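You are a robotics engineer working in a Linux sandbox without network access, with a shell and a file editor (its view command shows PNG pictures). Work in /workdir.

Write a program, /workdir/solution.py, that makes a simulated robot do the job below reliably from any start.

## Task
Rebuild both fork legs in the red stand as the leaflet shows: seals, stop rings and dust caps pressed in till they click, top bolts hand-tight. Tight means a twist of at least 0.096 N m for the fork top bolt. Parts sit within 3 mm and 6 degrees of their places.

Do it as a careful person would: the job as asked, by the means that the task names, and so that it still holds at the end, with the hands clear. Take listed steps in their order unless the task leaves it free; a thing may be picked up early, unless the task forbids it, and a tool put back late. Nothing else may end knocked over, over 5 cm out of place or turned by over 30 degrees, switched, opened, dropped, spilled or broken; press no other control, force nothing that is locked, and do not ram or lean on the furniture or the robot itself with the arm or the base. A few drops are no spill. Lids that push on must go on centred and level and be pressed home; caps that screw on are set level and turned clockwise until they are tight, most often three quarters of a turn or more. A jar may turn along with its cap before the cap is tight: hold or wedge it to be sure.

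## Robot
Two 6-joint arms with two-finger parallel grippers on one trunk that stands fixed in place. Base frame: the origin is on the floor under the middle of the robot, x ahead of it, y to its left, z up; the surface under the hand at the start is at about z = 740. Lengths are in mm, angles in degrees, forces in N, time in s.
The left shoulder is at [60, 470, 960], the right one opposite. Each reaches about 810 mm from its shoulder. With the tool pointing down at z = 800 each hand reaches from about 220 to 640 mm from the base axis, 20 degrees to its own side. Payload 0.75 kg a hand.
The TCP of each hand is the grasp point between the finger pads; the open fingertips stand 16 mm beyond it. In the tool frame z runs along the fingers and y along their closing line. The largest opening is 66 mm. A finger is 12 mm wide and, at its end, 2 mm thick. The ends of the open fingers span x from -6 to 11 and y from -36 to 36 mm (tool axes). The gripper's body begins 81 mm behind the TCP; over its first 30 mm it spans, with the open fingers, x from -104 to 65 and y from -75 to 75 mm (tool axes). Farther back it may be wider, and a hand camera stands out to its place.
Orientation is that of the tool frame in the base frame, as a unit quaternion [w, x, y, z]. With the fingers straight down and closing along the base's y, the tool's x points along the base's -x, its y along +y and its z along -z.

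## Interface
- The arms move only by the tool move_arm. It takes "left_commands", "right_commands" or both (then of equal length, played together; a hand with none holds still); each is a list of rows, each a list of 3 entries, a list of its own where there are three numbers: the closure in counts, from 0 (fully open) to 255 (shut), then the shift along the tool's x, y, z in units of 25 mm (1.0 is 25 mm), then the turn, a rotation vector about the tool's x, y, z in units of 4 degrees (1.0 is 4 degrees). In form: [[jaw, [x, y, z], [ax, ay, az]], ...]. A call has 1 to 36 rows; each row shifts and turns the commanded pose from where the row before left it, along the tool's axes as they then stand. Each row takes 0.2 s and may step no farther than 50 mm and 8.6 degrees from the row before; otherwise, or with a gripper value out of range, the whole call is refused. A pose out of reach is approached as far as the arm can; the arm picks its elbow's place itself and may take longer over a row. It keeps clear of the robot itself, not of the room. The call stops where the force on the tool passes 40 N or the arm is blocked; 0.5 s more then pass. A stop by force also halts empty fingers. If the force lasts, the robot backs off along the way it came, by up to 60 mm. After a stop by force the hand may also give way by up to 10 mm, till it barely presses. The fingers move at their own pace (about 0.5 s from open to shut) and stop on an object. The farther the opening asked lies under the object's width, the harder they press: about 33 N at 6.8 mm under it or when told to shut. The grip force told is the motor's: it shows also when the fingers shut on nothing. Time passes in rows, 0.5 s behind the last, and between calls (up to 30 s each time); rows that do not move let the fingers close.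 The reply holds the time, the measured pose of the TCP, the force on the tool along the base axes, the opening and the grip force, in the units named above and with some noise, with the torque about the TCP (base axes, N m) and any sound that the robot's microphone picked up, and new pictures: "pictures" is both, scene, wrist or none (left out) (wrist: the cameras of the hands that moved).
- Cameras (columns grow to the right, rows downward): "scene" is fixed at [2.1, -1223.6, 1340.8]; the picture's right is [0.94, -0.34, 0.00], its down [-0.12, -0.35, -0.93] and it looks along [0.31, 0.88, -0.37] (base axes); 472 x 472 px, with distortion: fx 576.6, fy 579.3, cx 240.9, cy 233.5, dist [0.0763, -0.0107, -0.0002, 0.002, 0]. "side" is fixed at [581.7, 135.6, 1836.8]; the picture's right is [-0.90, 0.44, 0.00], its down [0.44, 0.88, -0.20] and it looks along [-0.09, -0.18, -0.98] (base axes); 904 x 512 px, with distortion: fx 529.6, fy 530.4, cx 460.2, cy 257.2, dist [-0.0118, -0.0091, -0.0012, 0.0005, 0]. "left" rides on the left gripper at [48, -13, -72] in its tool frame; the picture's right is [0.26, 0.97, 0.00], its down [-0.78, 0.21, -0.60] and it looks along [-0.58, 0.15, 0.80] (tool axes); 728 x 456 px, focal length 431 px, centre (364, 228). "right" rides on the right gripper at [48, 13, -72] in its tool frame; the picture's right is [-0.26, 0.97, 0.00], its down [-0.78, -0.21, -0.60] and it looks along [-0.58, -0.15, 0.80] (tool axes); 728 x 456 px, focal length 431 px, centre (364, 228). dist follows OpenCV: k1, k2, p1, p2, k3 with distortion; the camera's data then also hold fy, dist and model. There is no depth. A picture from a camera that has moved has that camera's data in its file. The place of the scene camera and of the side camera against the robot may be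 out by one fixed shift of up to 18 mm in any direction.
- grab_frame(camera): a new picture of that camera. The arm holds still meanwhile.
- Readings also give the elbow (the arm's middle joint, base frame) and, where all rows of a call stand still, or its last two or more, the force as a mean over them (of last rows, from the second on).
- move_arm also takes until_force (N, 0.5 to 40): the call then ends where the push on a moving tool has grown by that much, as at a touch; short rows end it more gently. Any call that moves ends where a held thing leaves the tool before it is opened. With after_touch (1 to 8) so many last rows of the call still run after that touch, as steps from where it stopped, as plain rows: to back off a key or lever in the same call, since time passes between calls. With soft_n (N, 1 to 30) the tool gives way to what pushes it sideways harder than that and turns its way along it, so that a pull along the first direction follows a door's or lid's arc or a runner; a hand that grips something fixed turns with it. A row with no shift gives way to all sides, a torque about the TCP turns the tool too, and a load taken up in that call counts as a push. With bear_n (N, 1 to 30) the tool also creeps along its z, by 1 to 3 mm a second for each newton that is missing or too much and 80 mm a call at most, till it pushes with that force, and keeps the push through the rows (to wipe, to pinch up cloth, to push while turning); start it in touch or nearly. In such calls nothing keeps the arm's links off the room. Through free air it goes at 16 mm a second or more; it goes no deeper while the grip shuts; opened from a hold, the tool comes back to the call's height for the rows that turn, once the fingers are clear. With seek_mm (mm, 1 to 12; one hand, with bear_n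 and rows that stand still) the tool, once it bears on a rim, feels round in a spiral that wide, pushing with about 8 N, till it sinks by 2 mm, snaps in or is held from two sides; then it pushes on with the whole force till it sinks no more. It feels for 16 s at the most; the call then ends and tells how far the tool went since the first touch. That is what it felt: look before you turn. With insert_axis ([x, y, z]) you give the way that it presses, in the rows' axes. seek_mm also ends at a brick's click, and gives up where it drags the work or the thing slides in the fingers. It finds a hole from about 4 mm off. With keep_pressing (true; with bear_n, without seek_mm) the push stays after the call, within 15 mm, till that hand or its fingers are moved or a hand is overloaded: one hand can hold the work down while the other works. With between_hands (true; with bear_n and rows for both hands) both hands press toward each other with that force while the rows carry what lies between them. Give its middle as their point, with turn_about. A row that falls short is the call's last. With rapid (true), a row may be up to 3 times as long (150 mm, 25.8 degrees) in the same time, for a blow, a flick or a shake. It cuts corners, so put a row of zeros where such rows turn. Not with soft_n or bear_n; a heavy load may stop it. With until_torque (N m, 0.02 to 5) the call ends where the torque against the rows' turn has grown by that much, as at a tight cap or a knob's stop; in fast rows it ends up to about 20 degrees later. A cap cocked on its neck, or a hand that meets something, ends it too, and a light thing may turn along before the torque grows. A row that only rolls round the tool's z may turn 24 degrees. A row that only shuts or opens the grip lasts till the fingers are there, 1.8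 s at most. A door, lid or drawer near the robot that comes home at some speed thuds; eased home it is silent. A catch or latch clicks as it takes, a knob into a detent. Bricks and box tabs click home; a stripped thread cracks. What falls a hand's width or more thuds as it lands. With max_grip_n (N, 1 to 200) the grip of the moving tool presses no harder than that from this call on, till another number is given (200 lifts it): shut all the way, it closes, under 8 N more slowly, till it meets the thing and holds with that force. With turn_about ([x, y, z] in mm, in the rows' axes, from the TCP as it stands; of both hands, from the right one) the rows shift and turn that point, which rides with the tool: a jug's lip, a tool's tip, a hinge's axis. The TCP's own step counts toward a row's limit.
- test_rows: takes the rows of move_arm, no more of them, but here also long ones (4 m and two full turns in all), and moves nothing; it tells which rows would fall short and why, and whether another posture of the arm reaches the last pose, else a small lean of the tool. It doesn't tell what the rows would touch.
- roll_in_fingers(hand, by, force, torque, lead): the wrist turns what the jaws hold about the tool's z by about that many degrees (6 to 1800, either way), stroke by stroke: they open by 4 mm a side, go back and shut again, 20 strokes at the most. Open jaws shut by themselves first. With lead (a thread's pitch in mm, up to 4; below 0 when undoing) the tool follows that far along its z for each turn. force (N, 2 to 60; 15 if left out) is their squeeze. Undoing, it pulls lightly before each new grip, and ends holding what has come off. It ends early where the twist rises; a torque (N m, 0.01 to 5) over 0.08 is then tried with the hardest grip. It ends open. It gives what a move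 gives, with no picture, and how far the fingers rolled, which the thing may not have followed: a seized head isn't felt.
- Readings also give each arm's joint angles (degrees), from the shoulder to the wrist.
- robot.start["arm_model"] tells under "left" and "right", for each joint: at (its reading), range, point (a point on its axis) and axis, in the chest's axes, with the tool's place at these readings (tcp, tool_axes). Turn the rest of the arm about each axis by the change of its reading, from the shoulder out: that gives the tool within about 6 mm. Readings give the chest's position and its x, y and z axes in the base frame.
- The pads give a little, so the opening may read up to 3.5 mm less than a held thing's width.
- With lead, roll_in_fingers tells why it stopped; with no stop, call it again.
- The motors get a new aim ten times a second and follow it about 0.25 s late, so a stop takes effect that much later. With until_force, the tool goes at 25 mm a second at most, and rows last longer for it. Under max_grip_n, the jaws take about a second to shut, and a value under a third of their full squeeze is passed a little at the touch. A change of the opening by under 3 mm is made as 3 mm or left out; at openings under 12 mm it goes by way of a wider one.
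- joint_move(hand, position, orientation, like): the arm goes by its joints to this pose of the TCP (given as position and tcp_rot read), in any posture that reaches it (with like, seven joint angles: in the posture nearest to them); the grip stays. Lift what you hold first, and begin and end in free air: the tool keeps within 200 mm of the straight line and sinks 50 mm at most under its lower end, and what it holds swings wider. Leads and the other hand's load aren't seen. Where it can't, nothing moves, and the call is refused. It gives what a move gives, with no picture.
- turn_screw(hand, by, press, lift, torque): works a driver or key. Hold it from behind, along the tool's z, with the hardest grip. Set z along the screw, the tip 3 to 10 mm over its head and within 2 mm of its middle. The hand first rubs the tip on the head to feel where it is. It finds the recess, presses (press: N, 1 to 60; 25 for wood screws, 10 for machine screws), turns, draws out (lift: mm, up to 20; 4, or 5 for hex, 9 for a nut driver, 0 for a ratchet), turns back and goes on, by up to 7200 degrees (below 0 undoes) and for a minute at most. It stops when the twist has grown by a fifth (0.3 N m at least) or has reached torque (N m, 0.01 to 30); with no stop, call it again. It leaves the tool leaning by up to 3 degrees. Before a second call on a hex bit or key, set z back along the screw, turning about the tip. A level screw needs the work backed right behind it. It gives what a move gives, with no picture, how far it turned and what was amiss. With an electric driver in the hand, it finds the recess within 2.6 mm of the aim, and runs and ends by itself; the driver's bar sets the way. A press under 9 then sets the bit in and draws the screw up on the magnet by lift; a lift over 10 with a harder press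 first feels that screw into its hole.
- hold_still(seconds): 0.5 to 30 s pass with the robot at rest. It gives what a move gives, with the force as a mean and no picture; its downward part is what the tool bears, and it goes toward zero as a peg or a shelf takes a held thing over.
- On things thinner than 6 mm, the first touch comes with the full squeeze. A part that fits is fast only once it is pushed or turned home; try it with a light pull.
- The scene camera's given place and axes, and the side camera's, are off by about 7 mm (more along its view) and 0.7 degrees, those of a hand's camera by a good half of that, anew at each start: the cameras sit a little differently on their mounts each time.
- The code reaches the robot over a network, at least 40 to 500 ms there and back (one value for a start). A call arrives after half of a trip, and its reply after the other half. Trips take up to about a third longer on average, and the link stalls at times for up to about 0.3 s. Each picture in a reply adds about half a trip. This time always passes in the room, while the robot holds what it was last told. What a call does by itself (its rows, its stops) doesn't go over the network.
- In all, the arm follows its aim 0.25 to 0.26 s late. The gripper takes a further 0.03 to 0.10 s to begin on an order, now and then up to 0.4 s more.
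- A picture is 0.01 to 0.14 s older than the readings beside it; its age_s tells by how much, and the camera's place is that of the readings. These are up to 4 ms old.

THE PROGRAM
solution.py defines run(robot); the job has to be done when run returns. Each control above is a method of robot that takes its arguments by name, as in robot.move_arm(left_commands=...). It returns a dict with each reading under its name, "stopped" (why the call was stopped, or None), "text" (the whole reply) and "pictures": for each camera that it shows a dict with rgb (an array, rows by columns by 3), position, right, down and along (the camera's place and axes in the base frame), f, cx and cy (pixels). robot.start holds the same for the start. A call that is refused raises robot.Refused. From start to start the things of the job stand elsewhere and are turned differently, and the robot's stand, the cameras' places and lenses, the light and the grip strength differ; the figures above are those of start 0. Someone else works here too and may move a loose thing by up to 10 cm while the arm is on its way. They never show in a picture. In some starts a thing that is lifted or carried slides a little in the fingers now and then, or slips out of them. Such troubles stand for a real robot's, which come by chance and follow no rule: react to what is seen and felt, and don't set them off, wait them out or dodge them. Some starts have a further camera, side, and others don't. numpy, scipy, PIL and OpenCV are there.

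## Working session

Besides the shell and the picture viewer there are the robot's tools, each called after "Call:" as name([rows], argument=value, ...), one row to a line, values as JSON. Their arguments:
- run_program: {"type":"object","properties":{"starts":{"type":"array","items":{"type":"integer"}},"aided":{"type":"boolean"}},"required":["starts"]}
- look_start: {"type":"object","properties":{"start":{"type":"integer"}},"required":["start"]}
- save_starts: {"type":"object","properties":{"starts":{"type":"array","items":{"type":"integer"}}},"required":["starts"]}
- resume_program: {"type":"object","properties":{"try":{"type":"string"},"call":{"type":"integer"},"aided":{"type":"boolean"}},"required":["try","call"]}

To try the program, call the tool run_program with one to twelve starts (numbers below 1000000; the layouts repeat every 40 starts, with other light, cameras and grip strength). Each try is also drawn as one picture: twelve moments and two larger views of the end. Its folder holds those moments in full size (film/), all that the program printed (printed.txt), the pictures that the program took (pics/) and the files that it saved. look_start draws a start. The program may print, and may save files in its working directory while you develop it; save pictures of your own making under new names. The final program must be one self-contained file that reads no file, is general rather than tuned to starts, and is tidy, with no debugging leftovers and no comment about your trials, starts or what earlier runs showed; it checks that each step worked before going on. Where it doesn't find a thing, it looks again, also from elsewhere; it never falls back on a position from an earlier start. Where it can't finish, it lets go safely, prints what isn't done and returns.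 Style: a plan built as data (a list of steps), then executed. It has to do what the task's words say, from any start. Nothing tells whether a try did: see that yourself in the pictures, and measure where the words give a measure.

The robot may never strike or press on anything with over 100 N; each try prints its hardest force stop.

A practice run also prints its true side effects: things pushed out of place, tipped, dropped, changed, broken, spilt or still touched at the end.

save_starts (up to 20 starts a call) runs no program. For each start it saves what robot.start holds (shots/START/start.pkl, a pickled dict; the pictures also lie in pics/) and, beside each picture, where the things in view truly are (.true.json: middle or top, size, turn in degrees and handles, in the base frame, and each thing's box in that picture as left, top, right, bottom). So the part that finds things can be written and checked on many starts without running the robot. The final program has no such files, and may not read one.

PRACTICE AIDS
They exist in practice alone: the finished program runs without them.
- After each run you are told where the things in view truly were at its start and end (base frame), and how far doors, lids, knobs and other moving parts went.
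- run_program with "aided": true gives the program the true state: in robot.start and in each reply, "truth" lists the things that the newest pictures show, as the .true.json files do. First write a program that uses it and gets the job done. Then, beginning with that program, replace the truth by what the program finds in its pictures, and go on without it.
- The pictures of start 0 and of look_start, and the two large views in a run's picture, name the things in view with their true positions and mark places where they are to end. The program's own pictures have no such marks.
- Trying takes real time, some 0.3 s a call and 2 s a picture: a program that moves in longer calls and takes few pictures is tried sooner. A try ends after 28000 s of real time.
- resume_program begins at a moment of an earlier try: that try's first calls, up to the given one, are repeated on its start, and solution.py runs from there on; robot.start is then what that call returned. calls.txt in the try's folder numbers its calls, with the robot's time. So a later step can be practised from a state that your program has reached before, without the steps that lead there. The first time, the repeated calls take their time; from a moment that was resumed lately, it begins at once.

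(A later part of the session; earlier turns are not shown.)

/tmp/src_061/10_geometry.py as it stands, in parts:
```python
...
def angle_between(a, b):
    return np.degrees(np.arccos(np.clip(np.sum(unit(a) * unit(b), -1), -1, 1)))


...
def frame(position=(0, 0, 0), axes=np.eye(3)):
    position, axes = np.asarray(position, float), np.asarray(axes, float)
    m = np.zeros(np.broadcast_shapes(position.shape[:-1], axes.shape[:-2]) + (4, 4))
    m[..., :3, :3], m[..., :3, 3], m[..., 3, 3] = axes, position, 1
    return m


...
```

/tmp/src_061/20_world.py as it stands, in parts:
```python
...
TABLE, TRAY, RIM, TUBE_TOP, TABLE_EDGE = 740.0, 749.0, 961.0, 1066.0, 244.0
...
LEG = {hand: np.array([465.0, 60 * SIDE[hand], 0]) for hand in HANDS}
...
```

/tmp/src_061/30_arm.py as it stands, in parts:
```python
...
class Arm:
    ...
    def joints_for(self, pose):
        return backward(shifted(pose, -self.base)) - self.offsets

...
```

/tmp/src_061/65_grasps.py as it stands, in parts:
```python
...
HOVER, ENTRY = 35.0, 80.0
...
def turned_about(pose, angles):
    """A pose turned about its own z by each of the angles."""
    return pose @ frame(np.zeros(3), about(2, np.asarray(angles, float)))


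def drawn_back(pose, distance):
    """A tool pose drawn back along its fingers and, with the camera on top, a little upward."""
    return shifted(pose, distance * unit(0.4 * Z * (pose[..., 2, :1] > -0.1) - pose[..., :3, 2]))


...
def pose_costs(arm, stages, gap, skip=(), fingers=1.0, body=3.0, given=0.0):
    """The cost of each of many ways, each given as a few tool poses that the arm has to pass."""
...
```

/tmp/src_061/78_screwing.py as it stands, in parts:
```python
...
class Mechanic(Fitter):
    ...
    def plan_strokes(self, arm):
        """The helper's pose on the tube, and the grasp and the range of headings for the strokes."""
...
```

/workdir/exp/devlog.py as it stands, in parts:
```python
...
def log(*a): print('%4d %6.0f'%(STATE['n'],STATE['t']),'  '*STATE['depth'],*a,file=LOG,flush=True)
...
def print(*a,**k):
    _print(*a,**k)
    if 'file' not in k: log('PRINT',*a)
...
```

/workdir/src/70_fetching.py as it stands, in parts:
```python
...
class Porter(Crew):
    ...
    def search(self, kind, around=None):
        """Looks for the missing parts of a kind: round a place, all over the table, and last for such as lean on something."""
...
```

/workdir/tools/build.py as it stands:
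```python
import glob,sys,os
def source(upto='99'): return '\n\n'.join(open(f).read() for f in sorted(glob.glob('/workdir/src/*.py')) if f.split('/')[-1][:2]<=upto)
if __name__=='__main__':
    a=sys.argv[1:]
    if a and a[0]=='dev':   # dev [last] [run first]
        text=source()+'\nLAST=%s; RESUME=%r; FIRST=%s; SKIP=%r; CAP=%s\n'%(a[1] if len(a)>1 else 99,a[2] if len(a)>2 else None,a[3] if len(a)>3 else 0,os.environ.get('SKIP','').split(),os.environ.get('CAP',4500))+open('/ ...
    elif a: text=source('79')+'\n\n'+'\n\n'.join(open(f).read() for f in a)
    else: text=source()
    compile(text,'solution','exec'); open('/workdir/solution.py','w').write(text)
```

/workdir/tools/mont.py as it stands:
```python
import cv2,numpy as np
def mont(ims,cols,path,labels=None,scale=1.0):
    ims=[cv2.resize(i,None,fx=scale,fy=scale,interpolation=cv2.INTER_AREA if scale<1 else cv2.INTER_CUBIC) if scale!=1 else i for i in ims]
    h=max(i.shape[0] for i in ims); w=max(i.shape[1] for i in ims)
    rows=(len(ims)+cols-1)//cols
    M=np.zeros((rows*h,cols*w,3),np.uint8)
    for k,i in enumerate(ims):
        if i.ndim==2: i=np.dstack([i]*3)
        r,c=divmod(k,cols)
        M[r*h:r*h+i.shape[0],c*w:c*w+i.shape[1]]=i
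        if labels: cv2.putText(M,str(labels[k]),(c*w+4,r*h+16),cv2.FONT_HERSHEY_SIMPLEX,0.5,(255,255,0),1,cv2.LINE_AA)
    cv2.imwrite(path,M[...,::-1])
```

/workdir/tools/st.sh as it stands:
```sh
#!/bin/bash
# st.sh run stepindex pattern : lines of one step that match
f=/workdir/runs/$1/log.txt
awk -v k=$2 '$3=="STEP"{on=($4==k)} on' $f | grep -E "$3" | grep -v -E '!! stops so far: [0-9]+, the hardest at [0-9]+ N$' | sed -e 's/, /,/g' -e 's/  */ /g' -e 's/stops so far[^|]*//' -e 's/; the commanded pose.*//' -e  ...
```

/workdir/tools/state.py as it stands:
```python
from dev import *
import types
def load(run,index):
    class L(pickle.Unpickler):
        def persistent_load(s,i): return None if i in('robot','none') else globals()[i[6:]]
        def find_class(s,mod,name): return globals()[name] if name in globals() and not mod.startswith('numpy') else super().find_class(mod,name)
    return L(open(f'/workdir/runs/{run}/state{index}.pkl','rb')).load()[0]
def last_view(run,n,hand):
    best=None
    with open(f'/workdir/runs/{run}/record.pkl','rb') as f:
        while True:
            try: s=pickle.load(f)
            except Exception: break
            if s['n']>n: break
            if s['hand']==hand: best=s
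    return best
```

```bash
cd /workdir && W=170 tools/st.sh 061_start203 17 'hold_tube|plan_strokes|swing|measure|!!|settle|set_gap' | sed -n 8,130p | grep -v 'set_gap right 33' | cut -c1-150 | head -100
```

```text
1086  settle left -> True 1 calls,miss [-0.7,0.4,1] above -1
1087  set_gap left 0 gap 25.5 force 32.9
1089  measure_bolt right -> [465,-60,1071.1]^[0,0] yaw 42 TRUE far
1091  measure_bolt right -> [465,-60,1071.2]^[0,0] yaw 42 TRUE far
1093  settle right -> True 1 calls,miss [0.7,-0,-0.4] above 0.4
1094  set_gap right 0 gap 18.2 force 33.3
1095  swing right -> False heading -12 gap 18.2 tq [0.02,0.01,-0.11] helper gap 25.5
1098  measure_bolt right -> [465,-60,1070.8]^[0,0] yaw -12 TRUE far
1100  settle right -> True 1 calls,miss [-0.1,0.4,0.8] above -0.8
1101  set_gap right 0 gap 18.5 force 33
1102  swing right -> False heading -12 gap 18.2 tq [-0.13,0.26,-0.33] helper gap 25.5
1105  measure_bolt right -> [465,-60,1070.6]^[0,0] yaw -12 TRUE far
1107  settle right -> True 1 calls,miss [0,-0.3,0.1] above -0.1
1108  set_gap right 0 gap 18.5 force 32.5
1109  swing right -> False heading -12 gap 18.2 tq [-0.03,-0.16,-0.02] helper gap 25.5
1112  measure_bolt right -> [465,-60,1070.2]^[0,0] yaw -12 TRUE far
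1113  settle right -> True 0 calls,miss [0.7,-0.2,-0.4] above 0.4
1114  set_gap right 0 gap 18.5 force 33.1
1115  swing right -> False heading -12 gap 18.2 tq [0,-0.09,-0.02] helper gap 25.5
1118  measure_bolt right -> [465,-60,1069.9]^[0,0] yaw -12 TRUE far
1120  settle right -> True 1 calls,miss [0.5,0,-0.5] above 0.5
1121  set_gap right 0 gap 18.5 force 33.5
1122  swing right -> False heading -12 gap 18.2 tq [0.14,-0.32,0.21] helper gap 25.5
1125  measure_bolt right -> [465,-60,1069.5]^[0,0] yaw -12 TRUE far
1129  settle right -> False 3 calls,miss [0.5,0.2,-1.9] above 1.9
1130  set_gap right 0 gap 18.5 force 33
1131  swing right -> False heading -11 gap 18.2 tq [-0.05,-0.09,-0.17] helper gap 25.5
1134  measure_bolt right -> [465,-60,1069.2]^[0,0] yaw -11 TRUE far
1138  settle right -> False 3 calls,miss [-1.4,-0.8,-0.3] above 0.3
1139  set_gap right 0 gap 18.5 force 33.2
1140  swing right -> False heading -12 gap 18.2 tq [-0.14,-0.11,-0.22] helper gap 25.5
1143  measure_bolt right -> [465,-60,1068.9]^[0,0] yaw -12 TRUE far
1147  settle right -> True 3 calls,miss [0.6,0.3,0.6] above -0.6
1148  set_gap right 0 gap 18.5 force 33.2
1149  swing right -> False heading -12 gap 18.2 tq [-0.04,-0.23,0.07] helper gap 25.5
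1152  measure_bolt right -> [465,-60,1068.6]^[0,0] yaw -11 TRUE far
1156  settle right -> False 3 calls,miss [-1.1,-0.6,-0] above 0
1157  set_gap right 0 gap 18.2 force 33.3
1158  swing right -> False heading -11 gap 18.2 tq [0.26,-0.27,0.31] helper gap 25.5
1161  measure_bolt right -> [465,-60,1068.2]^[0,0] yaw -12 TRUE far
1163  settle right -> True 1 calls,miss [0,0.5,0.9] above -0.9
1164  set_gap right 0 gap 18.2 force 32.9
1166  swing right -> False heading -12 gap 18.2 tq [0.25,-0.34,0.33] helper gap 25.5
1169  measure_bolt right -> [465,-60,1068]^[0,0] yaw -12 TRUE far
1173  settle right -> False 3 calls,miss [-0.1,0.4,1.3] above -1.3
1174  set_gap right 0 gap 18.5 force 33.2
1176  swing right -> False heading -12 gap 18.2 tq [0.12,-0.43,0.33] helper gap 25.5
1179  measure_bolt right -> [465,-60,1067.7]^[0,0] yaw -12 TRUE far
1180  settle right -> True 0 calls,miss [-0.7,-0.4,-0.6] above 0.6
1181  set_gap right 0 gap 18.2 force 33.1
1183  swing right -> False heading -12 gap 18.2 tq [0.14,-0.37,0.43] helper gap 25.5
1186  measure_bolt right -> [465,-60,1067.3]^[0,0] yaw -11 TRUE far
1187  settle right -> True 0 calls,miss [-0.7,0.2,0.1] above -0.1
1188  set_gap right 0 gap 19 force 32.6
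1190  swing right -> False heading -12 gap 21 tq [-0.16,0.16,-0.04] helper gap 25.2
1193  measure_bolt right -> [465,-60,1067.2]^[0,0] yaw 19 TRUE far
1195  settle right -> True 1 calls,miss [0.2,0.6,0.9] above -0.9
1196  set_gap right 0 gap 18.5 force 33.5
1197  swing right -> False heading -12 gap 19 tq [-0.06,-0.25,0.36] helper gap 23
1200  measure_bolt right -> [465,-60,1066.6]^[0,0] yaw 30 TRUE far
1201  settle right -> True 0 calls,miss [-0.4,0.4,-0.8] above 0.8
1202  set_gap right 0 gap 21 force 33
1203  !! stopped in row 13 (right hand): the torque grew by the amount asked
1203  swing right -> True heading 58 gap 18.2 tq [0.1,-0.36,-0.36] helper gap 22.8
1206  measure_bolt right -> [465,-60,1066.5]^[0,0] yaw 95 TRUE far
1208  settle right -> True 1 calls,miss [0.1,-0.8,-1] above 1
1209  set_gap right 0 gap 20.8 force 32.7
1210  !! stopped in row 3 (right hand): the torque grew by the amount asked
1210  swing right -> True heading 95 gap 21 tq [-0.1,-0.32,-0.29] helper gap 22.8
1215  set_gap left 46 gap 45.8 force 0.1
```

```bash
cd /workdir && cat > /tmp/sw.py <<'E'
import re,glob
for f in sorted(glob.glob('/workdir/runs/06[01]_*/log.txt')):
    seq={}; step=None; g=None; h=None
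    for l in open(f):
        m=re.search(r'STEP (\d+)',l)
        if m: step=int(m[1])
        if step not in (8,17): continue
        m=re.search(r'set_gap (\w+) 0(\.00)? +-> None gap ([\d.]+)',l)
        if m: g=float(m[3])
        m=re.search(r'measure_bolt \w+ -> \[[^,]*, [^,]*, ([\d.]+)\].*yaw (-?\d+)',l)
        if m: h=float(m[1])
        m=re.search(r'swing \w+ -> (\w+) heading (-?\d+) gap ([\d.]+).*helper gap ([\d.]+)',l)
        if m and h and g:
            d=float(m[3])-g
            seq.setdefault(step,[]).append('%.1f%s%s%s'%(h-1060,'T' if m[1]=='True' else '','(%+.1f)'%d if abs(d)>0.9 else '','h%.0f'%float(m[4]) if float(m[4])<24.4 else ''))
    for s,v in seq.items(): print(f.split('/')[3][-3:],s,len(v),' '.join(x for i,x in enumerate(v) if i>=len(v)-7 or '(' in x or 'T' in x))
E
python3 /tmp/sw.py
```

```text
147 8 25 7.8 8.0 7.9 7.8 7.7 7.5T 6.7T
147 17 29 7.8 7.6 7.9 7.8 7.8T 7.4 6.8T
149 17 47 11.3(-1.6) 11.3(-1.6) 11.3(-1.6) 11.3(-1.9) 11.3(-1.9) 11.2(-1.6) 11.2(-1.9) 11.3(-1.9) 11.3(-1.9) 11.3(-1.9) 11.2(-1.9) 11.2(-1.9) 11.2(-1.9) 11.3(-1.9) 11.2(-1.9) 11.2(-1.9) 11.2(-1.9) 11.2(-1.5) 11.3(-1.5) 11.2(-1.5) 11.2(-1.9) 11.3(-1.9) 11.2 11.3(-1.9) 11.3(-1.9) 11.3(-1.5) 11.2(-1.5) 11.2(-1.9)
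151 8 14 9.0 8.6 7.7 8.0 7.7 7.3T 6.7T
151 17 29 7.8 7.7 7.5T 6.7 6.5 6.6 6.6T
153 8 25 8.2 8.1 8.0 7.7 7.0 6.7T 6.6T
153 17 9 10.9 11.0 10.9 10.7 10.6 9.8 10.3
155 8 29 7.8 7.5 7.4 7.4 7.4(+1.4) 7.3T 6.8T
155 17 28 7.7 8.1 7.9 7.6 6.8T 6.9 6.8T
158 8 16 8.0 8.0 7.5 6.6T 6.5 6.6(-1.1) 7.3T
159 8 25 8.3 8.3 8.1 7.9 7.2 6.9T 6.8T
159 17 27 7.8 7.6 8.0 7.8 7.7 7.5T 7.4T
203 17 16 8.2 8.0 7.7 7.3(+2.0) 7.2h23 6.6T(-2.8)h23 6.5Th23
205 8 15 8.0 7.8 8.1 8.1 8.0(+1.6) 8.1T 6.6T
205 17 28 8.3 8.1 7.7 7.0 6.7T 6.7 6.6T
210 8 26 7.8 7.5 7.9 7.7 7.6 7.4T 6.8T
210 17 28 11.0(-1.9) 9.9(-1.9) 9.8(-1.9) 10.1(-1.9) 9.9(-1.9) 7.8(-1.7) 7.8(-1.9) 7.9(-1.7) 7.6 7.4 7.8 7.8 7.9 7.8T 7.9T
214 8 15 8.1 7.8 8.1 7.8 7.4(+1.4) 6.8T 6.8T
214 17 27 8.2 8.1 7.9 7.8 7.7T 7.4 7.6T
219 8 13 8.3 8.2 7.9 8.3 8.1 7.0T 6.5T
219 17 27 8.3 8.1 8.0 7.1 7.0 6.6T 6.7T
220 8 13 9.3 8.3 8.0 8.2 8.1 7.7T 6.8T
220 17 26 7.8 7.6 8.0 7.9 8.1 7.9T 7.8T
222 8 26 8.0 8.0 7.8 7.6 7.5 7.3T 7.0T
222 17 27 11.4(-2.0) 11.4(-1.7) 11.4(-1.7) 11.5(-1.4) 11.5(-1.7) 11.4(-1.4) 11.3(-1.4) 11.4(-1.7) 11.4 11.6 11.6(-1.0) 11.8(-1.4) 11.4 11.5(-1.7)
226 8 14 8.2 8.0 7.8 8.0 7.7 6.6T 6.6T
226 17 26 8.1 7.9 8.3 8.2 8.0 7.1T 7.1T
228 8 26 7.6 7.4 7.2 6.7 6.9 6.7T 6.5T
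228 17 26 7.8 8.2 8.1 8.0 7.7 7.6T 7.0T
229 8 25 8.2 8.1 8.1 7.7 7.5 6.7T 6.5T
229 17 26 6.5(-2.0) 7.9 7.6 7.5 7.7 7.6 7.4T 7.5T
234 8 14 8.2 8.1 7.8 8.2 7.8 6.7T 6.7T
234 17 28 8.1 8.0 7.8 7.6 6.8T 6.8 6.7T
236 8 15 8.0 8.2 8.0 7.6 7.2(+1.6) 7.2T 7.2T
236 17 14 8.6 8.2 8.0 8.2 8.0 7.6T 7.4T
```

```bash
cd /workdir && W=170 tools/st.sh 061_start222 17 'hold_tube|plan_strokes|swing|measure|!!|settle|set_gap right 0|PRINT|travel' | sed -n 1,200p | grep -v 'set_gap right 33' | cut -c1-150 | sed -n '12,75p'; grep -h plan_strokes runs/06[01]*/log.txt | awk '{print $4,$(NF-1),$NF}' | tr '\n' ';'
```

```text
1406  travel right gap 46/0.2 F [-5,-7,-2] miss [0.2,0.2,-0.5,0.2,-0.4,-0.5]
1408  settle right -> True 0 calls,miss [-0.4,0.4,1.6] above -1.6
1409  set_gap right 0 gap 25.4 force 33.6
1410  travel left gap 33/0.1 F [5,-6,1] miss [-0.4,0.4,-0.5,0.6,0.5,-0.6]
1411  measure_bolt left -> [465,60,1071.7]^[0,0] yaw 0 TRUE [464,60,1072] tilt 0
1413  measure_bolt left -> [465,60,1071.4]^[0,0] yaw -0 TRUE [465,60,1072] tilt 0
1416  settle left -> True 2 calls,miss [-0.4,0.4,-0] above 0
1418  swing left -> False heading -54 gap 18.5 tq [-0.04,-0.26,0.26] helper gap 25.4
1421  measure_bolt left -> [465,60,1071.4]^[0,0] yaw -56 TRUE [465,60,1072] tilt 0
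1424  settle left -> True 2 calls,miss [0.7,0.2,-1] above 1
1426  swing left -> False heading -54 gap 18.5 tq [0.07,-0.21,0.16] helper gap 25.4
1429  measure_bolt left -> [465,60,1071.4]^[0,0] yaw -56 TRUE [465,60,1072] tilt 0
1433  settle left -> False 3 calls,miss [-0.8,-1.3,2.2] above -2.2
1435  swing left -> False heading -54 gap 18.5 tq [0.06,0.35,-0.21] helper gap 25.4
1438  measure_bolt left -> [465,60,1071.4]^[0,0] yaw -51 TRUE [466,60,1072] tilt 0
1442  settle left -> True 3 calls,miss [-0.2,-0.2,-0.7] above 0.7
1444  swing left -> False heading -54 gap 18.3 tq [0.08,0.24,-0.21] helper gap 25.4
1447  measure_bolt left -> [465,60,1071.4]^[0,0] yaw -52 TRUE [465,61,1072] tilt 0
1451  settle left -> False 3 calls,miss [-0.3,-1,1.2] above -1.2
1453  swing left -> False heading -54 gap 18.5 tq [-0.11,-0.27,0.25] helper gap 25.4
1456  measure_bolt left -> [465,60,1071.4]^[0,0] yaw -52 TRUE [465,60,1072] tilt 0
1459  settle left -> True 2 calls,miss [0.2,-0,-0.2] above 0.2
1461  swing left -> False heading -54 gap 18.3 tq [-0.24,-0.19,0.18] helper gap 25.4
1464  measure_bolt left -> [465,60,1071.5]^[0,0] yaw -53 TRUE [465,60,1072] tilt 0
1468  settle left -> False 3 calls,miss [0.3,1.3,-1.8] above 1.8
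1470  swing left -> False heading -54 gap 18.5 tq [0.12,0.2,-0.27] helper gap 25.4
1473  measure_bolt left -> [465,60,1071.4]^[0,0] yaw -51 TRUE [465,60,1072] tilt 0
1476  settle left -> True 2 calls,miss [0,0.1,0.4] above -0.4
1478  swing left -> False heading -54 gap 18.5 tq [0.11,0.37,-0.34] helper gap 25.4
1481  measure_bolt left -> [465,60,1071.8]^[0,0] yaw -55 TRUE [465,60,1072] tilt 0
1485  settle left -> True 3 calls,miss [0.2,0.1,0.5] above -0.5
1487  swing left -> False heading -54 gap 18.5 tq [-0.31,-0.2,0.18] helper gap 25.4
1490  measure_bolt left -> [465,60,1071.4]^[0,0] yaw -56 TRUE [465,60,1072] tilt 0
1494  settle left -> False 3 calls,miss [2,-0.9,1.3] above -1.3
1496  swing left -> False heading -54 gap 18.5 tq [0.12,0.08,-0.14] helper gap 25.4
1499  measure_bolt left -> [465,60,1071.5]^[0,0] yaw -53 TRUE [465,60,1072] tilt 0
1503  settle left -> True 3 calls,miss [0.6,-0.3,0.5] above -0.5
1505  swing left -> False heading -54 gap 18.5 tq [0.15,-0.13,0.1] helper gap 25.4
1508  measure_bolt left -> [465,60,1071.5]^[0,0] yaw -56 TRUE [465,60,1072] tilt 0
1512  settle left -> False 3 calls,miss [1,0.2,0] above 2.7
1514  swing left -> False heading -54 gap 18.5 tq [-0.12,-0.23,0.23] helper gap 25.4
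1517  measure_bolt left -> [465,60,1071.5]^[0,0] yaw -55 TRUE [465,60,1072] tilt 0
1521  settle left -> False 3 calls,miss [-0.7,-1.3,0.4] above -0.4
1523  swing left -> False heading -54 gap 18.5 tq [0.14,0.19,-0.3] helper gap 25.4
1526  measure_bolt left -> [465,60,1071.5]^[0,0] yaw -56 TRUE [465,60,1072] tilt 0
1528  settle left -> True 1 calls,miss [0.1,-0.3,-0.4] above 0.4
1530  swing left -> False heading -54 gap 18.5 tq [0.27,0.1,-0.07] helper gap 25.4
1533  measure_bolt left -> [465,60,1071.4]^[0,0] yaw -56 TRUE [465,60,1072] tilt 0
1536  settle left -> True 2 calls,miss [-0.2,-0.6,0.2] above -0.2
1538  swing left -> False heading -54 gap 18.5 tq [-0.2,-0.27,0.23] helper gap 25.4
1541  measure_bolt left -> [465,60,1071.4]^[0,0] yaw -55 TRUE [465,60,1072] tilt 0
1542  settle left -> True 0 calls,miss [-0.4,-0.4,-0.1] above 0.1
1544  swing left -> False heading -54 gap 18.5 tq [0.01,0.21,-0.25] helper gap 25.4
1547  measure_bolt left -> [465,60,1071.3]^[0,0] yaw -52 TRUE [465,60,1072] tilt 0
1549  settle left -> True 1 calls,miss [-0.3,0.3,0] above -0
1551  swing left -> False heading -54 gap 18.5 tq [0.06,-0.19,0.1] helper gap 25.4
1554  measure_bolt left -> [465,60,1071.3]^[0,0] yaw -53 TRUE [465,60,1072] tilt 0
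1557  settle left -> True 2 calls,miss [0.4,0.4,-0.2] above 0.2
1559  swing left -> False heading -54 gap 18.5 tq [0.31,0.37,-0.31] helper gap 25.4
1562  measure_bolt left -> [465,60,1071.4]^[0,0] yaw -53 TRUE [465,60,1072] tilt 0
1566  settle left -> False 3 calls,miss [0.6,-0.8,1.3] above -1.3
1568  swing left -> False heading -54 gap 18.5 tq [0.35,0.28,-0.29] helper gap 25.4
1571  measure_bolt left -> [465,60,1071.4]^[0,0] yaw -56 TRUE [465,59,1072] tilt 0
1574  settle left -> True 2 calls,miss [0.2,0.3,0.5] above -0.5
right 63.00 3.00);left -9.00 -69.00);left -30.00 -60.00);right 102.00 -12.00);left -24.00 -84.00);left -24.00 -84.00);left -24.00 -84.00);left -24.00 -84.00);left -27.00 -87.00);left -27.00 -87.00);left -27.00 -87.00);left -24.00 -84.00);right 75.00 15.00);right 75.00 15.00);right 75.00 15.00);right 66.00 6.00);left -12.00 -72.00);right 90.00 -24.00);right 93.00 -21.00);left -21.00 -81.00);right 75.00 15.00);right 102.00 -12.00);left 18.00 -96.00);right 75.00 15.00);right 63.00 3.00);left -15.00 -63.00);right 81.00 -33.00);left -21.00 -81.00);left 12.00 -102.00);right 75.00 15.00);right 75.00 -39.00);left -21.00 -81.00);right 69.00 9.00);left -24.00 -54.00);right 96.00 -18.00);left -15.00 -75.00);right 66.00 6.00);left -12.00 -72.00);right 51.00 -9.00);left -21.00 -69.00);left 18.00 -96.00);right 75.00 15.00);right 105.00 -9.00);left 12.00 -102.00);
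```

```bash
cd /workdir && W=170 tools/st.sh 061_start210 17 'plan_strokes|swing|measure|!!|PRINT' | cut -c1-110 | sed -n '1,50p'; grep -E 'STEP|PRINT' runs/061_start222/log.txt | cut -c1-140
```

```text
1171  PRINT left leg,top bolt hand-tight: the bolt is not where it was
1185  !! stopped in row 35 (left hand): the force on the tool passed its limit at 40 N (the readings are from 
1186  !! stopped in row 5 (left hand): the force on the tool passed its limit at 40 N (the readings are from a
1187  !! stopped in row 5 (left hand): the force on the tool passed its limit at 40 N (the readings are from a
1188  !! stopped in row 6 (left hand): the force on the tool passed its limit at 40 N (the readings are from a
1189  !! stopped in row 5 (left hand): the force on the tool passed its limit at 40 N (the readings are from a
1190  !! stopped in row 6 (left hand): the force on the tool passed its limit at 40 N (the readings are from a
1191  !! stopped in row 5 (left hand): the force on the tool passed its limit at 40 N (the readings are from a
1192  !! stopped in row 5 (left hand): the force on the tool passed its limit at 40 N (the readings are from a
1192  PRINT left leg,top bolt hand-tight: the left arm does not get on
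1238  swing left -> False heading -69 gap 20.6 tq [-0.07,-0.1,0.06] helper gap 65.9
1244  plan_strokes left -> ([457.3,55.6,993.3]^[49.6,28.6,0] [-10.3,0,18.3]^[52.7,0,-22.4] -15.00 -63.00)
1253  measure_bolt left -> [465,60,1071.4]^[0,0] yaw 10 TRUE [465,61,1072] tilt 0
1255  measure_bolt left -> [465,60,1071.3]^[0,0] yaw 10 TRUE [465,60,1072] tilt 0
1259  swing left -> False heading -63 gap 18.3 tq [0.38,0.17,-0.27] helper gap 25.3
1262  measure_bolt left -> [465,60,1071.4]^[0,0] yaw -63 TRUE [465,61,1072] tilt 0
1268  !! heard: pop
1268  swing left -> False heading -62 gap 18.3 tq [-0.33,-0.26,0.23] helper gap 25.3
1271  measure_bolt left -> [465,60,1071.1]^[0,0] yaw -61 TRUE [465,60,1071] tilt 0
1275  swing left -> False heading -63 gap 18.3 tq [-0.25,-0.3,0.18] helper gap 25.3
1278  measure_bolt left -> [465,60,1071]^[0,0] yaw -61 TRUE [465,60,1071] tilt 0
1281  swing left -> False heading -63 gap 18.3 tq [-0.31,-0.28,0.28] helper gap 25.3
1284  measure_bolt left -> [465,60,1070.8]^[0,0] yaw -62 TRUE [465,60,1071] tilt 0
1290  swing left -> False heading -63 gap 18.3 tq [-0.07,-0.19,0.12] helper gap 25.3
1293  measure_bolt left -> [465,60,1070.6]^[0,0] yaw -62 TRUE [465,60,1071] tilt 0
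1299  swing left -> False heading -63 gap 18.3 tq [-0.08,-0.26,0.25] helper gap 25.3
1302  measure_bolt left -> [465,60,1069.9]^[0,0] yaw -61 TRUE [465,60,1071] tilt 0
1307  swing left -> False heading -63 gap 18.3 tq [0.24,0.16,-0.29] helper gap 25.3
1310  measure_bolt left -> [465,60,1069.8]^[0,0] yaw -61 TRUE [465,60,1070] tilt 0
1315  swing left -> False heading -63 gap 18.3 tq [0.23,-0.03,0] helper gap 25.3
1318  measure_bolt left -> [465,60,1070.1]^[0,0] yaw -61 TRUE [465,60,1070] tilt 0
1324  swing left -> False heading -63 gap 18.3 tq [-0.23,-0.25,0.23] helper gap 25.3
1327  measure_bolt left -> [465,60,1069.9]^[0,0] yaw -60 TRUE [465,60,1070] tilt 0
1333  swing left -> False heading -63 gap 18.3 tq [-0.25,-0.24,0.18] helper gap 25.3
1336  measure_bolt left -> [465,60,1069.8]^[0,0] yaw -61 TRUE [465,60,1070] tilt 0
1340  swing left -> False heading -63 gap 18.3 tq [0.05,-0.36,0.25] helper gap 25.3
1343  measure_bolt left -> [465,60,1069.6]^[0,0] yaw -63 TRUE [465,60,1070] tilt 0
1346  swing left -> False heading -63 gap 18.3 tq [-0.26,-0.26,0.14] helper gap 25.3
1349  measure_bolt left -> [465,60,1067.9]^[0,0] yaw -62 TRUE [465,60,1070] tilt 0
1359  swing left -> False heading -62 gap 18.3 tq [-0.16,-0.2,0.27] helper gap 25.3
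1362  measure_bolt left -> [465,60,1067.8]^[0,0] yaw -61 TRUE [465,60,1069] tilt 0
1368  swing left -> False heading -63 gap 18.3 tq [0.06,0.27,-0.31] helper gap 25.3
1371  measure_bolt left -> [465,60,1067.8]^[0,0] yaw -60 TRUE [465,60,1069] tilt 0
1377  swing left -> False heading -63 gap 18.3 tq [0.11,0.28,-0.32] helper gap 25.3
1380  measure_bolt left -> [465,60,1067.9]^[0,0] yaw -61 TRUE [465,60,1069] tilt 0
1383  swing left -> False heading -63 gap 18.3 tq [0.13,0.16,-0.25] helper gap 25.3
1386  measure_bolt left -> [465,60,1067.8]^[0,0] yaw -61 TRUE [465,60,1069] tilt 0
1391  swing left -> False heading -63 gap 18.3 tq [0.14,-0.04,0.15] helper gap 25.3
1394  measure_bolt left -> [465,60,1068]^[0,0] yaw -62 TRUE [465,60,1069] tilt 0
1397  swing left -> False heading -63 gap 18.3 tq [0.3,0.23,-0.23] helper gap 25.3
  73    275  STEP 0 right washer
 105    385  STEP 1 right seal
 204    659  STEP 2 right ring
 268    829  STEP 3 right tube
 304    927  STEP 4 right cap
 383   1152  STEP 5 right damper
 412   1243  PRINT right leg, damper into the tube, head up: the damper sits in the hand so that it cannot be put in
 472   1375  STEP 6 right spring
 509   1489  STEP 7 right spacer
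 545   1588  STEP 8 right bolt
 799   2188  STEP 9 left washer
 927   2654  STEP 10 left seal
1074   3049  STEP 11 left ring
1141   3234  STEP 12 left tube
1169   3301  PRINT left leg, tube in, gold end down: the left arm does not get on
1194   3384  STEP 13 left cap
1258   3550  STEP 14 left damper
1289   3643  STEP 15 left spring
1322   3744  STEP 16 left spacer
1328   3764  PRINT left leg, spacer onto the spring: the spacer is not where it was
1338   3792  PRINT left leg, spacer onto the spring: the spacer is not where it was
1372   3890  STEP 17 left bolt
```

```bash
cd /workdir && cat > tools/strokes.py <<'E'
from state import *
import dev
for run in ('061_start222','060_start149','061_start210','060_start142','061_start229','060_start130'):
    try: m=load(run,17)
    except Exception as e: print(run,'no state'); continue
    arm=m.arms['left']; helper=arm.other; leg=LEG['left']
    m.room.columns['left','tube']=(leg,13,TUBE_TOP+19)
    print(run,arm.base.round(1),helper.base.round(1),len(arm.shunned),len(helper.shunned))
    for name,S in (('30',30),('39',39),('42',42),('48',48),('60',60)):
        dev.STROKES=((S,0),)
        try:
            hold,way,hi,lo=m.plan_strokes(arm); P=turned_about(frame(leg+Z*1070),np.array([hi,lo]))@way
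            print('  ',name,hi,lo,'tilt %.0f'%angle_between(way[:3,2],-Z),'roll',180*(way[2,0]>0),arm.joints_for(P).round().astype(int).tolist(),'cost',pose_costs(arm,[P,drawn_back(P,HOVER)],32,[('left','tube')]).round(1),'hold',helper.joints_for(hold).round().astype(int).tolist(),hold[:3,3].round())
        except Trouble as t: print('  ',name,t)
E
cd tools && OMP_NUM_THREADS=1 timeout 500 python3 strokes.py
```

```text
061_start222 [-99.7 518.2 958.4] [ -90.3 -419.4  960. ] 2 0
   30 -24.0 -54.0 tilt 67 roll 0 [[-44, 41, 45, 32, 36, -41], [-33, 41, 45, -38, 36, 37]] cost [6.5 6.4] hold [45, 47, 69, -147, 30, -29] [457.  56. 993.]
   39 -19.5 -58.5 tilt 67 roll 0 [[-45, 43, 41, 38, 41, -47], [-31, 43, 41, -44, 41, 43]] cost [11.4 11.3] hold [45, 47, 69, -147, 30, -29] [457.  56. 993.]
   42 -18.0 -60.0 tilt 67 roll 0 [[-45, 44, 40, 39, 43, -48], [-31, 44, 40, -45, 43, 44]] cost [14.  13.8] hold [45, 47, 69, -147, 30, -29] [457.  56. 993.]
   48 -15.0 -63.0 tilt 67 roll 0 [[-46, 46, 36, 41, 47, -51], [-30, 46, 36, -47, 47, 47]] cost [21.7 21.3] hold [45, 47, 69, -147, 30, -29] [457.  56. 993.]
   60 the hands find no way to hold the tube and turn the bolt
060_start149 [-41.  571.5 959.1] [ -39.1 -367.4  961.6] 0 8Traceback (most recent call last):
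  File "/workdir/tools/strokes.py", line 12, in <module>
    hold,way,hi,lo=m.plan_strokes(arm); P=turned_about(frame(leg+Z*1070),np.array([hi,lo]))@way
                   ~~~~~~~~~~~~~~^^^^^
  File "<string>", line 2571, in plan_strokes
  File "<string>", line 1669, in pose_costs
  File "<string>", line 359, in distance
  File "<string>", line 346, in boxes
AttributeError: 'Room' object has no attribute 'plinth'
```

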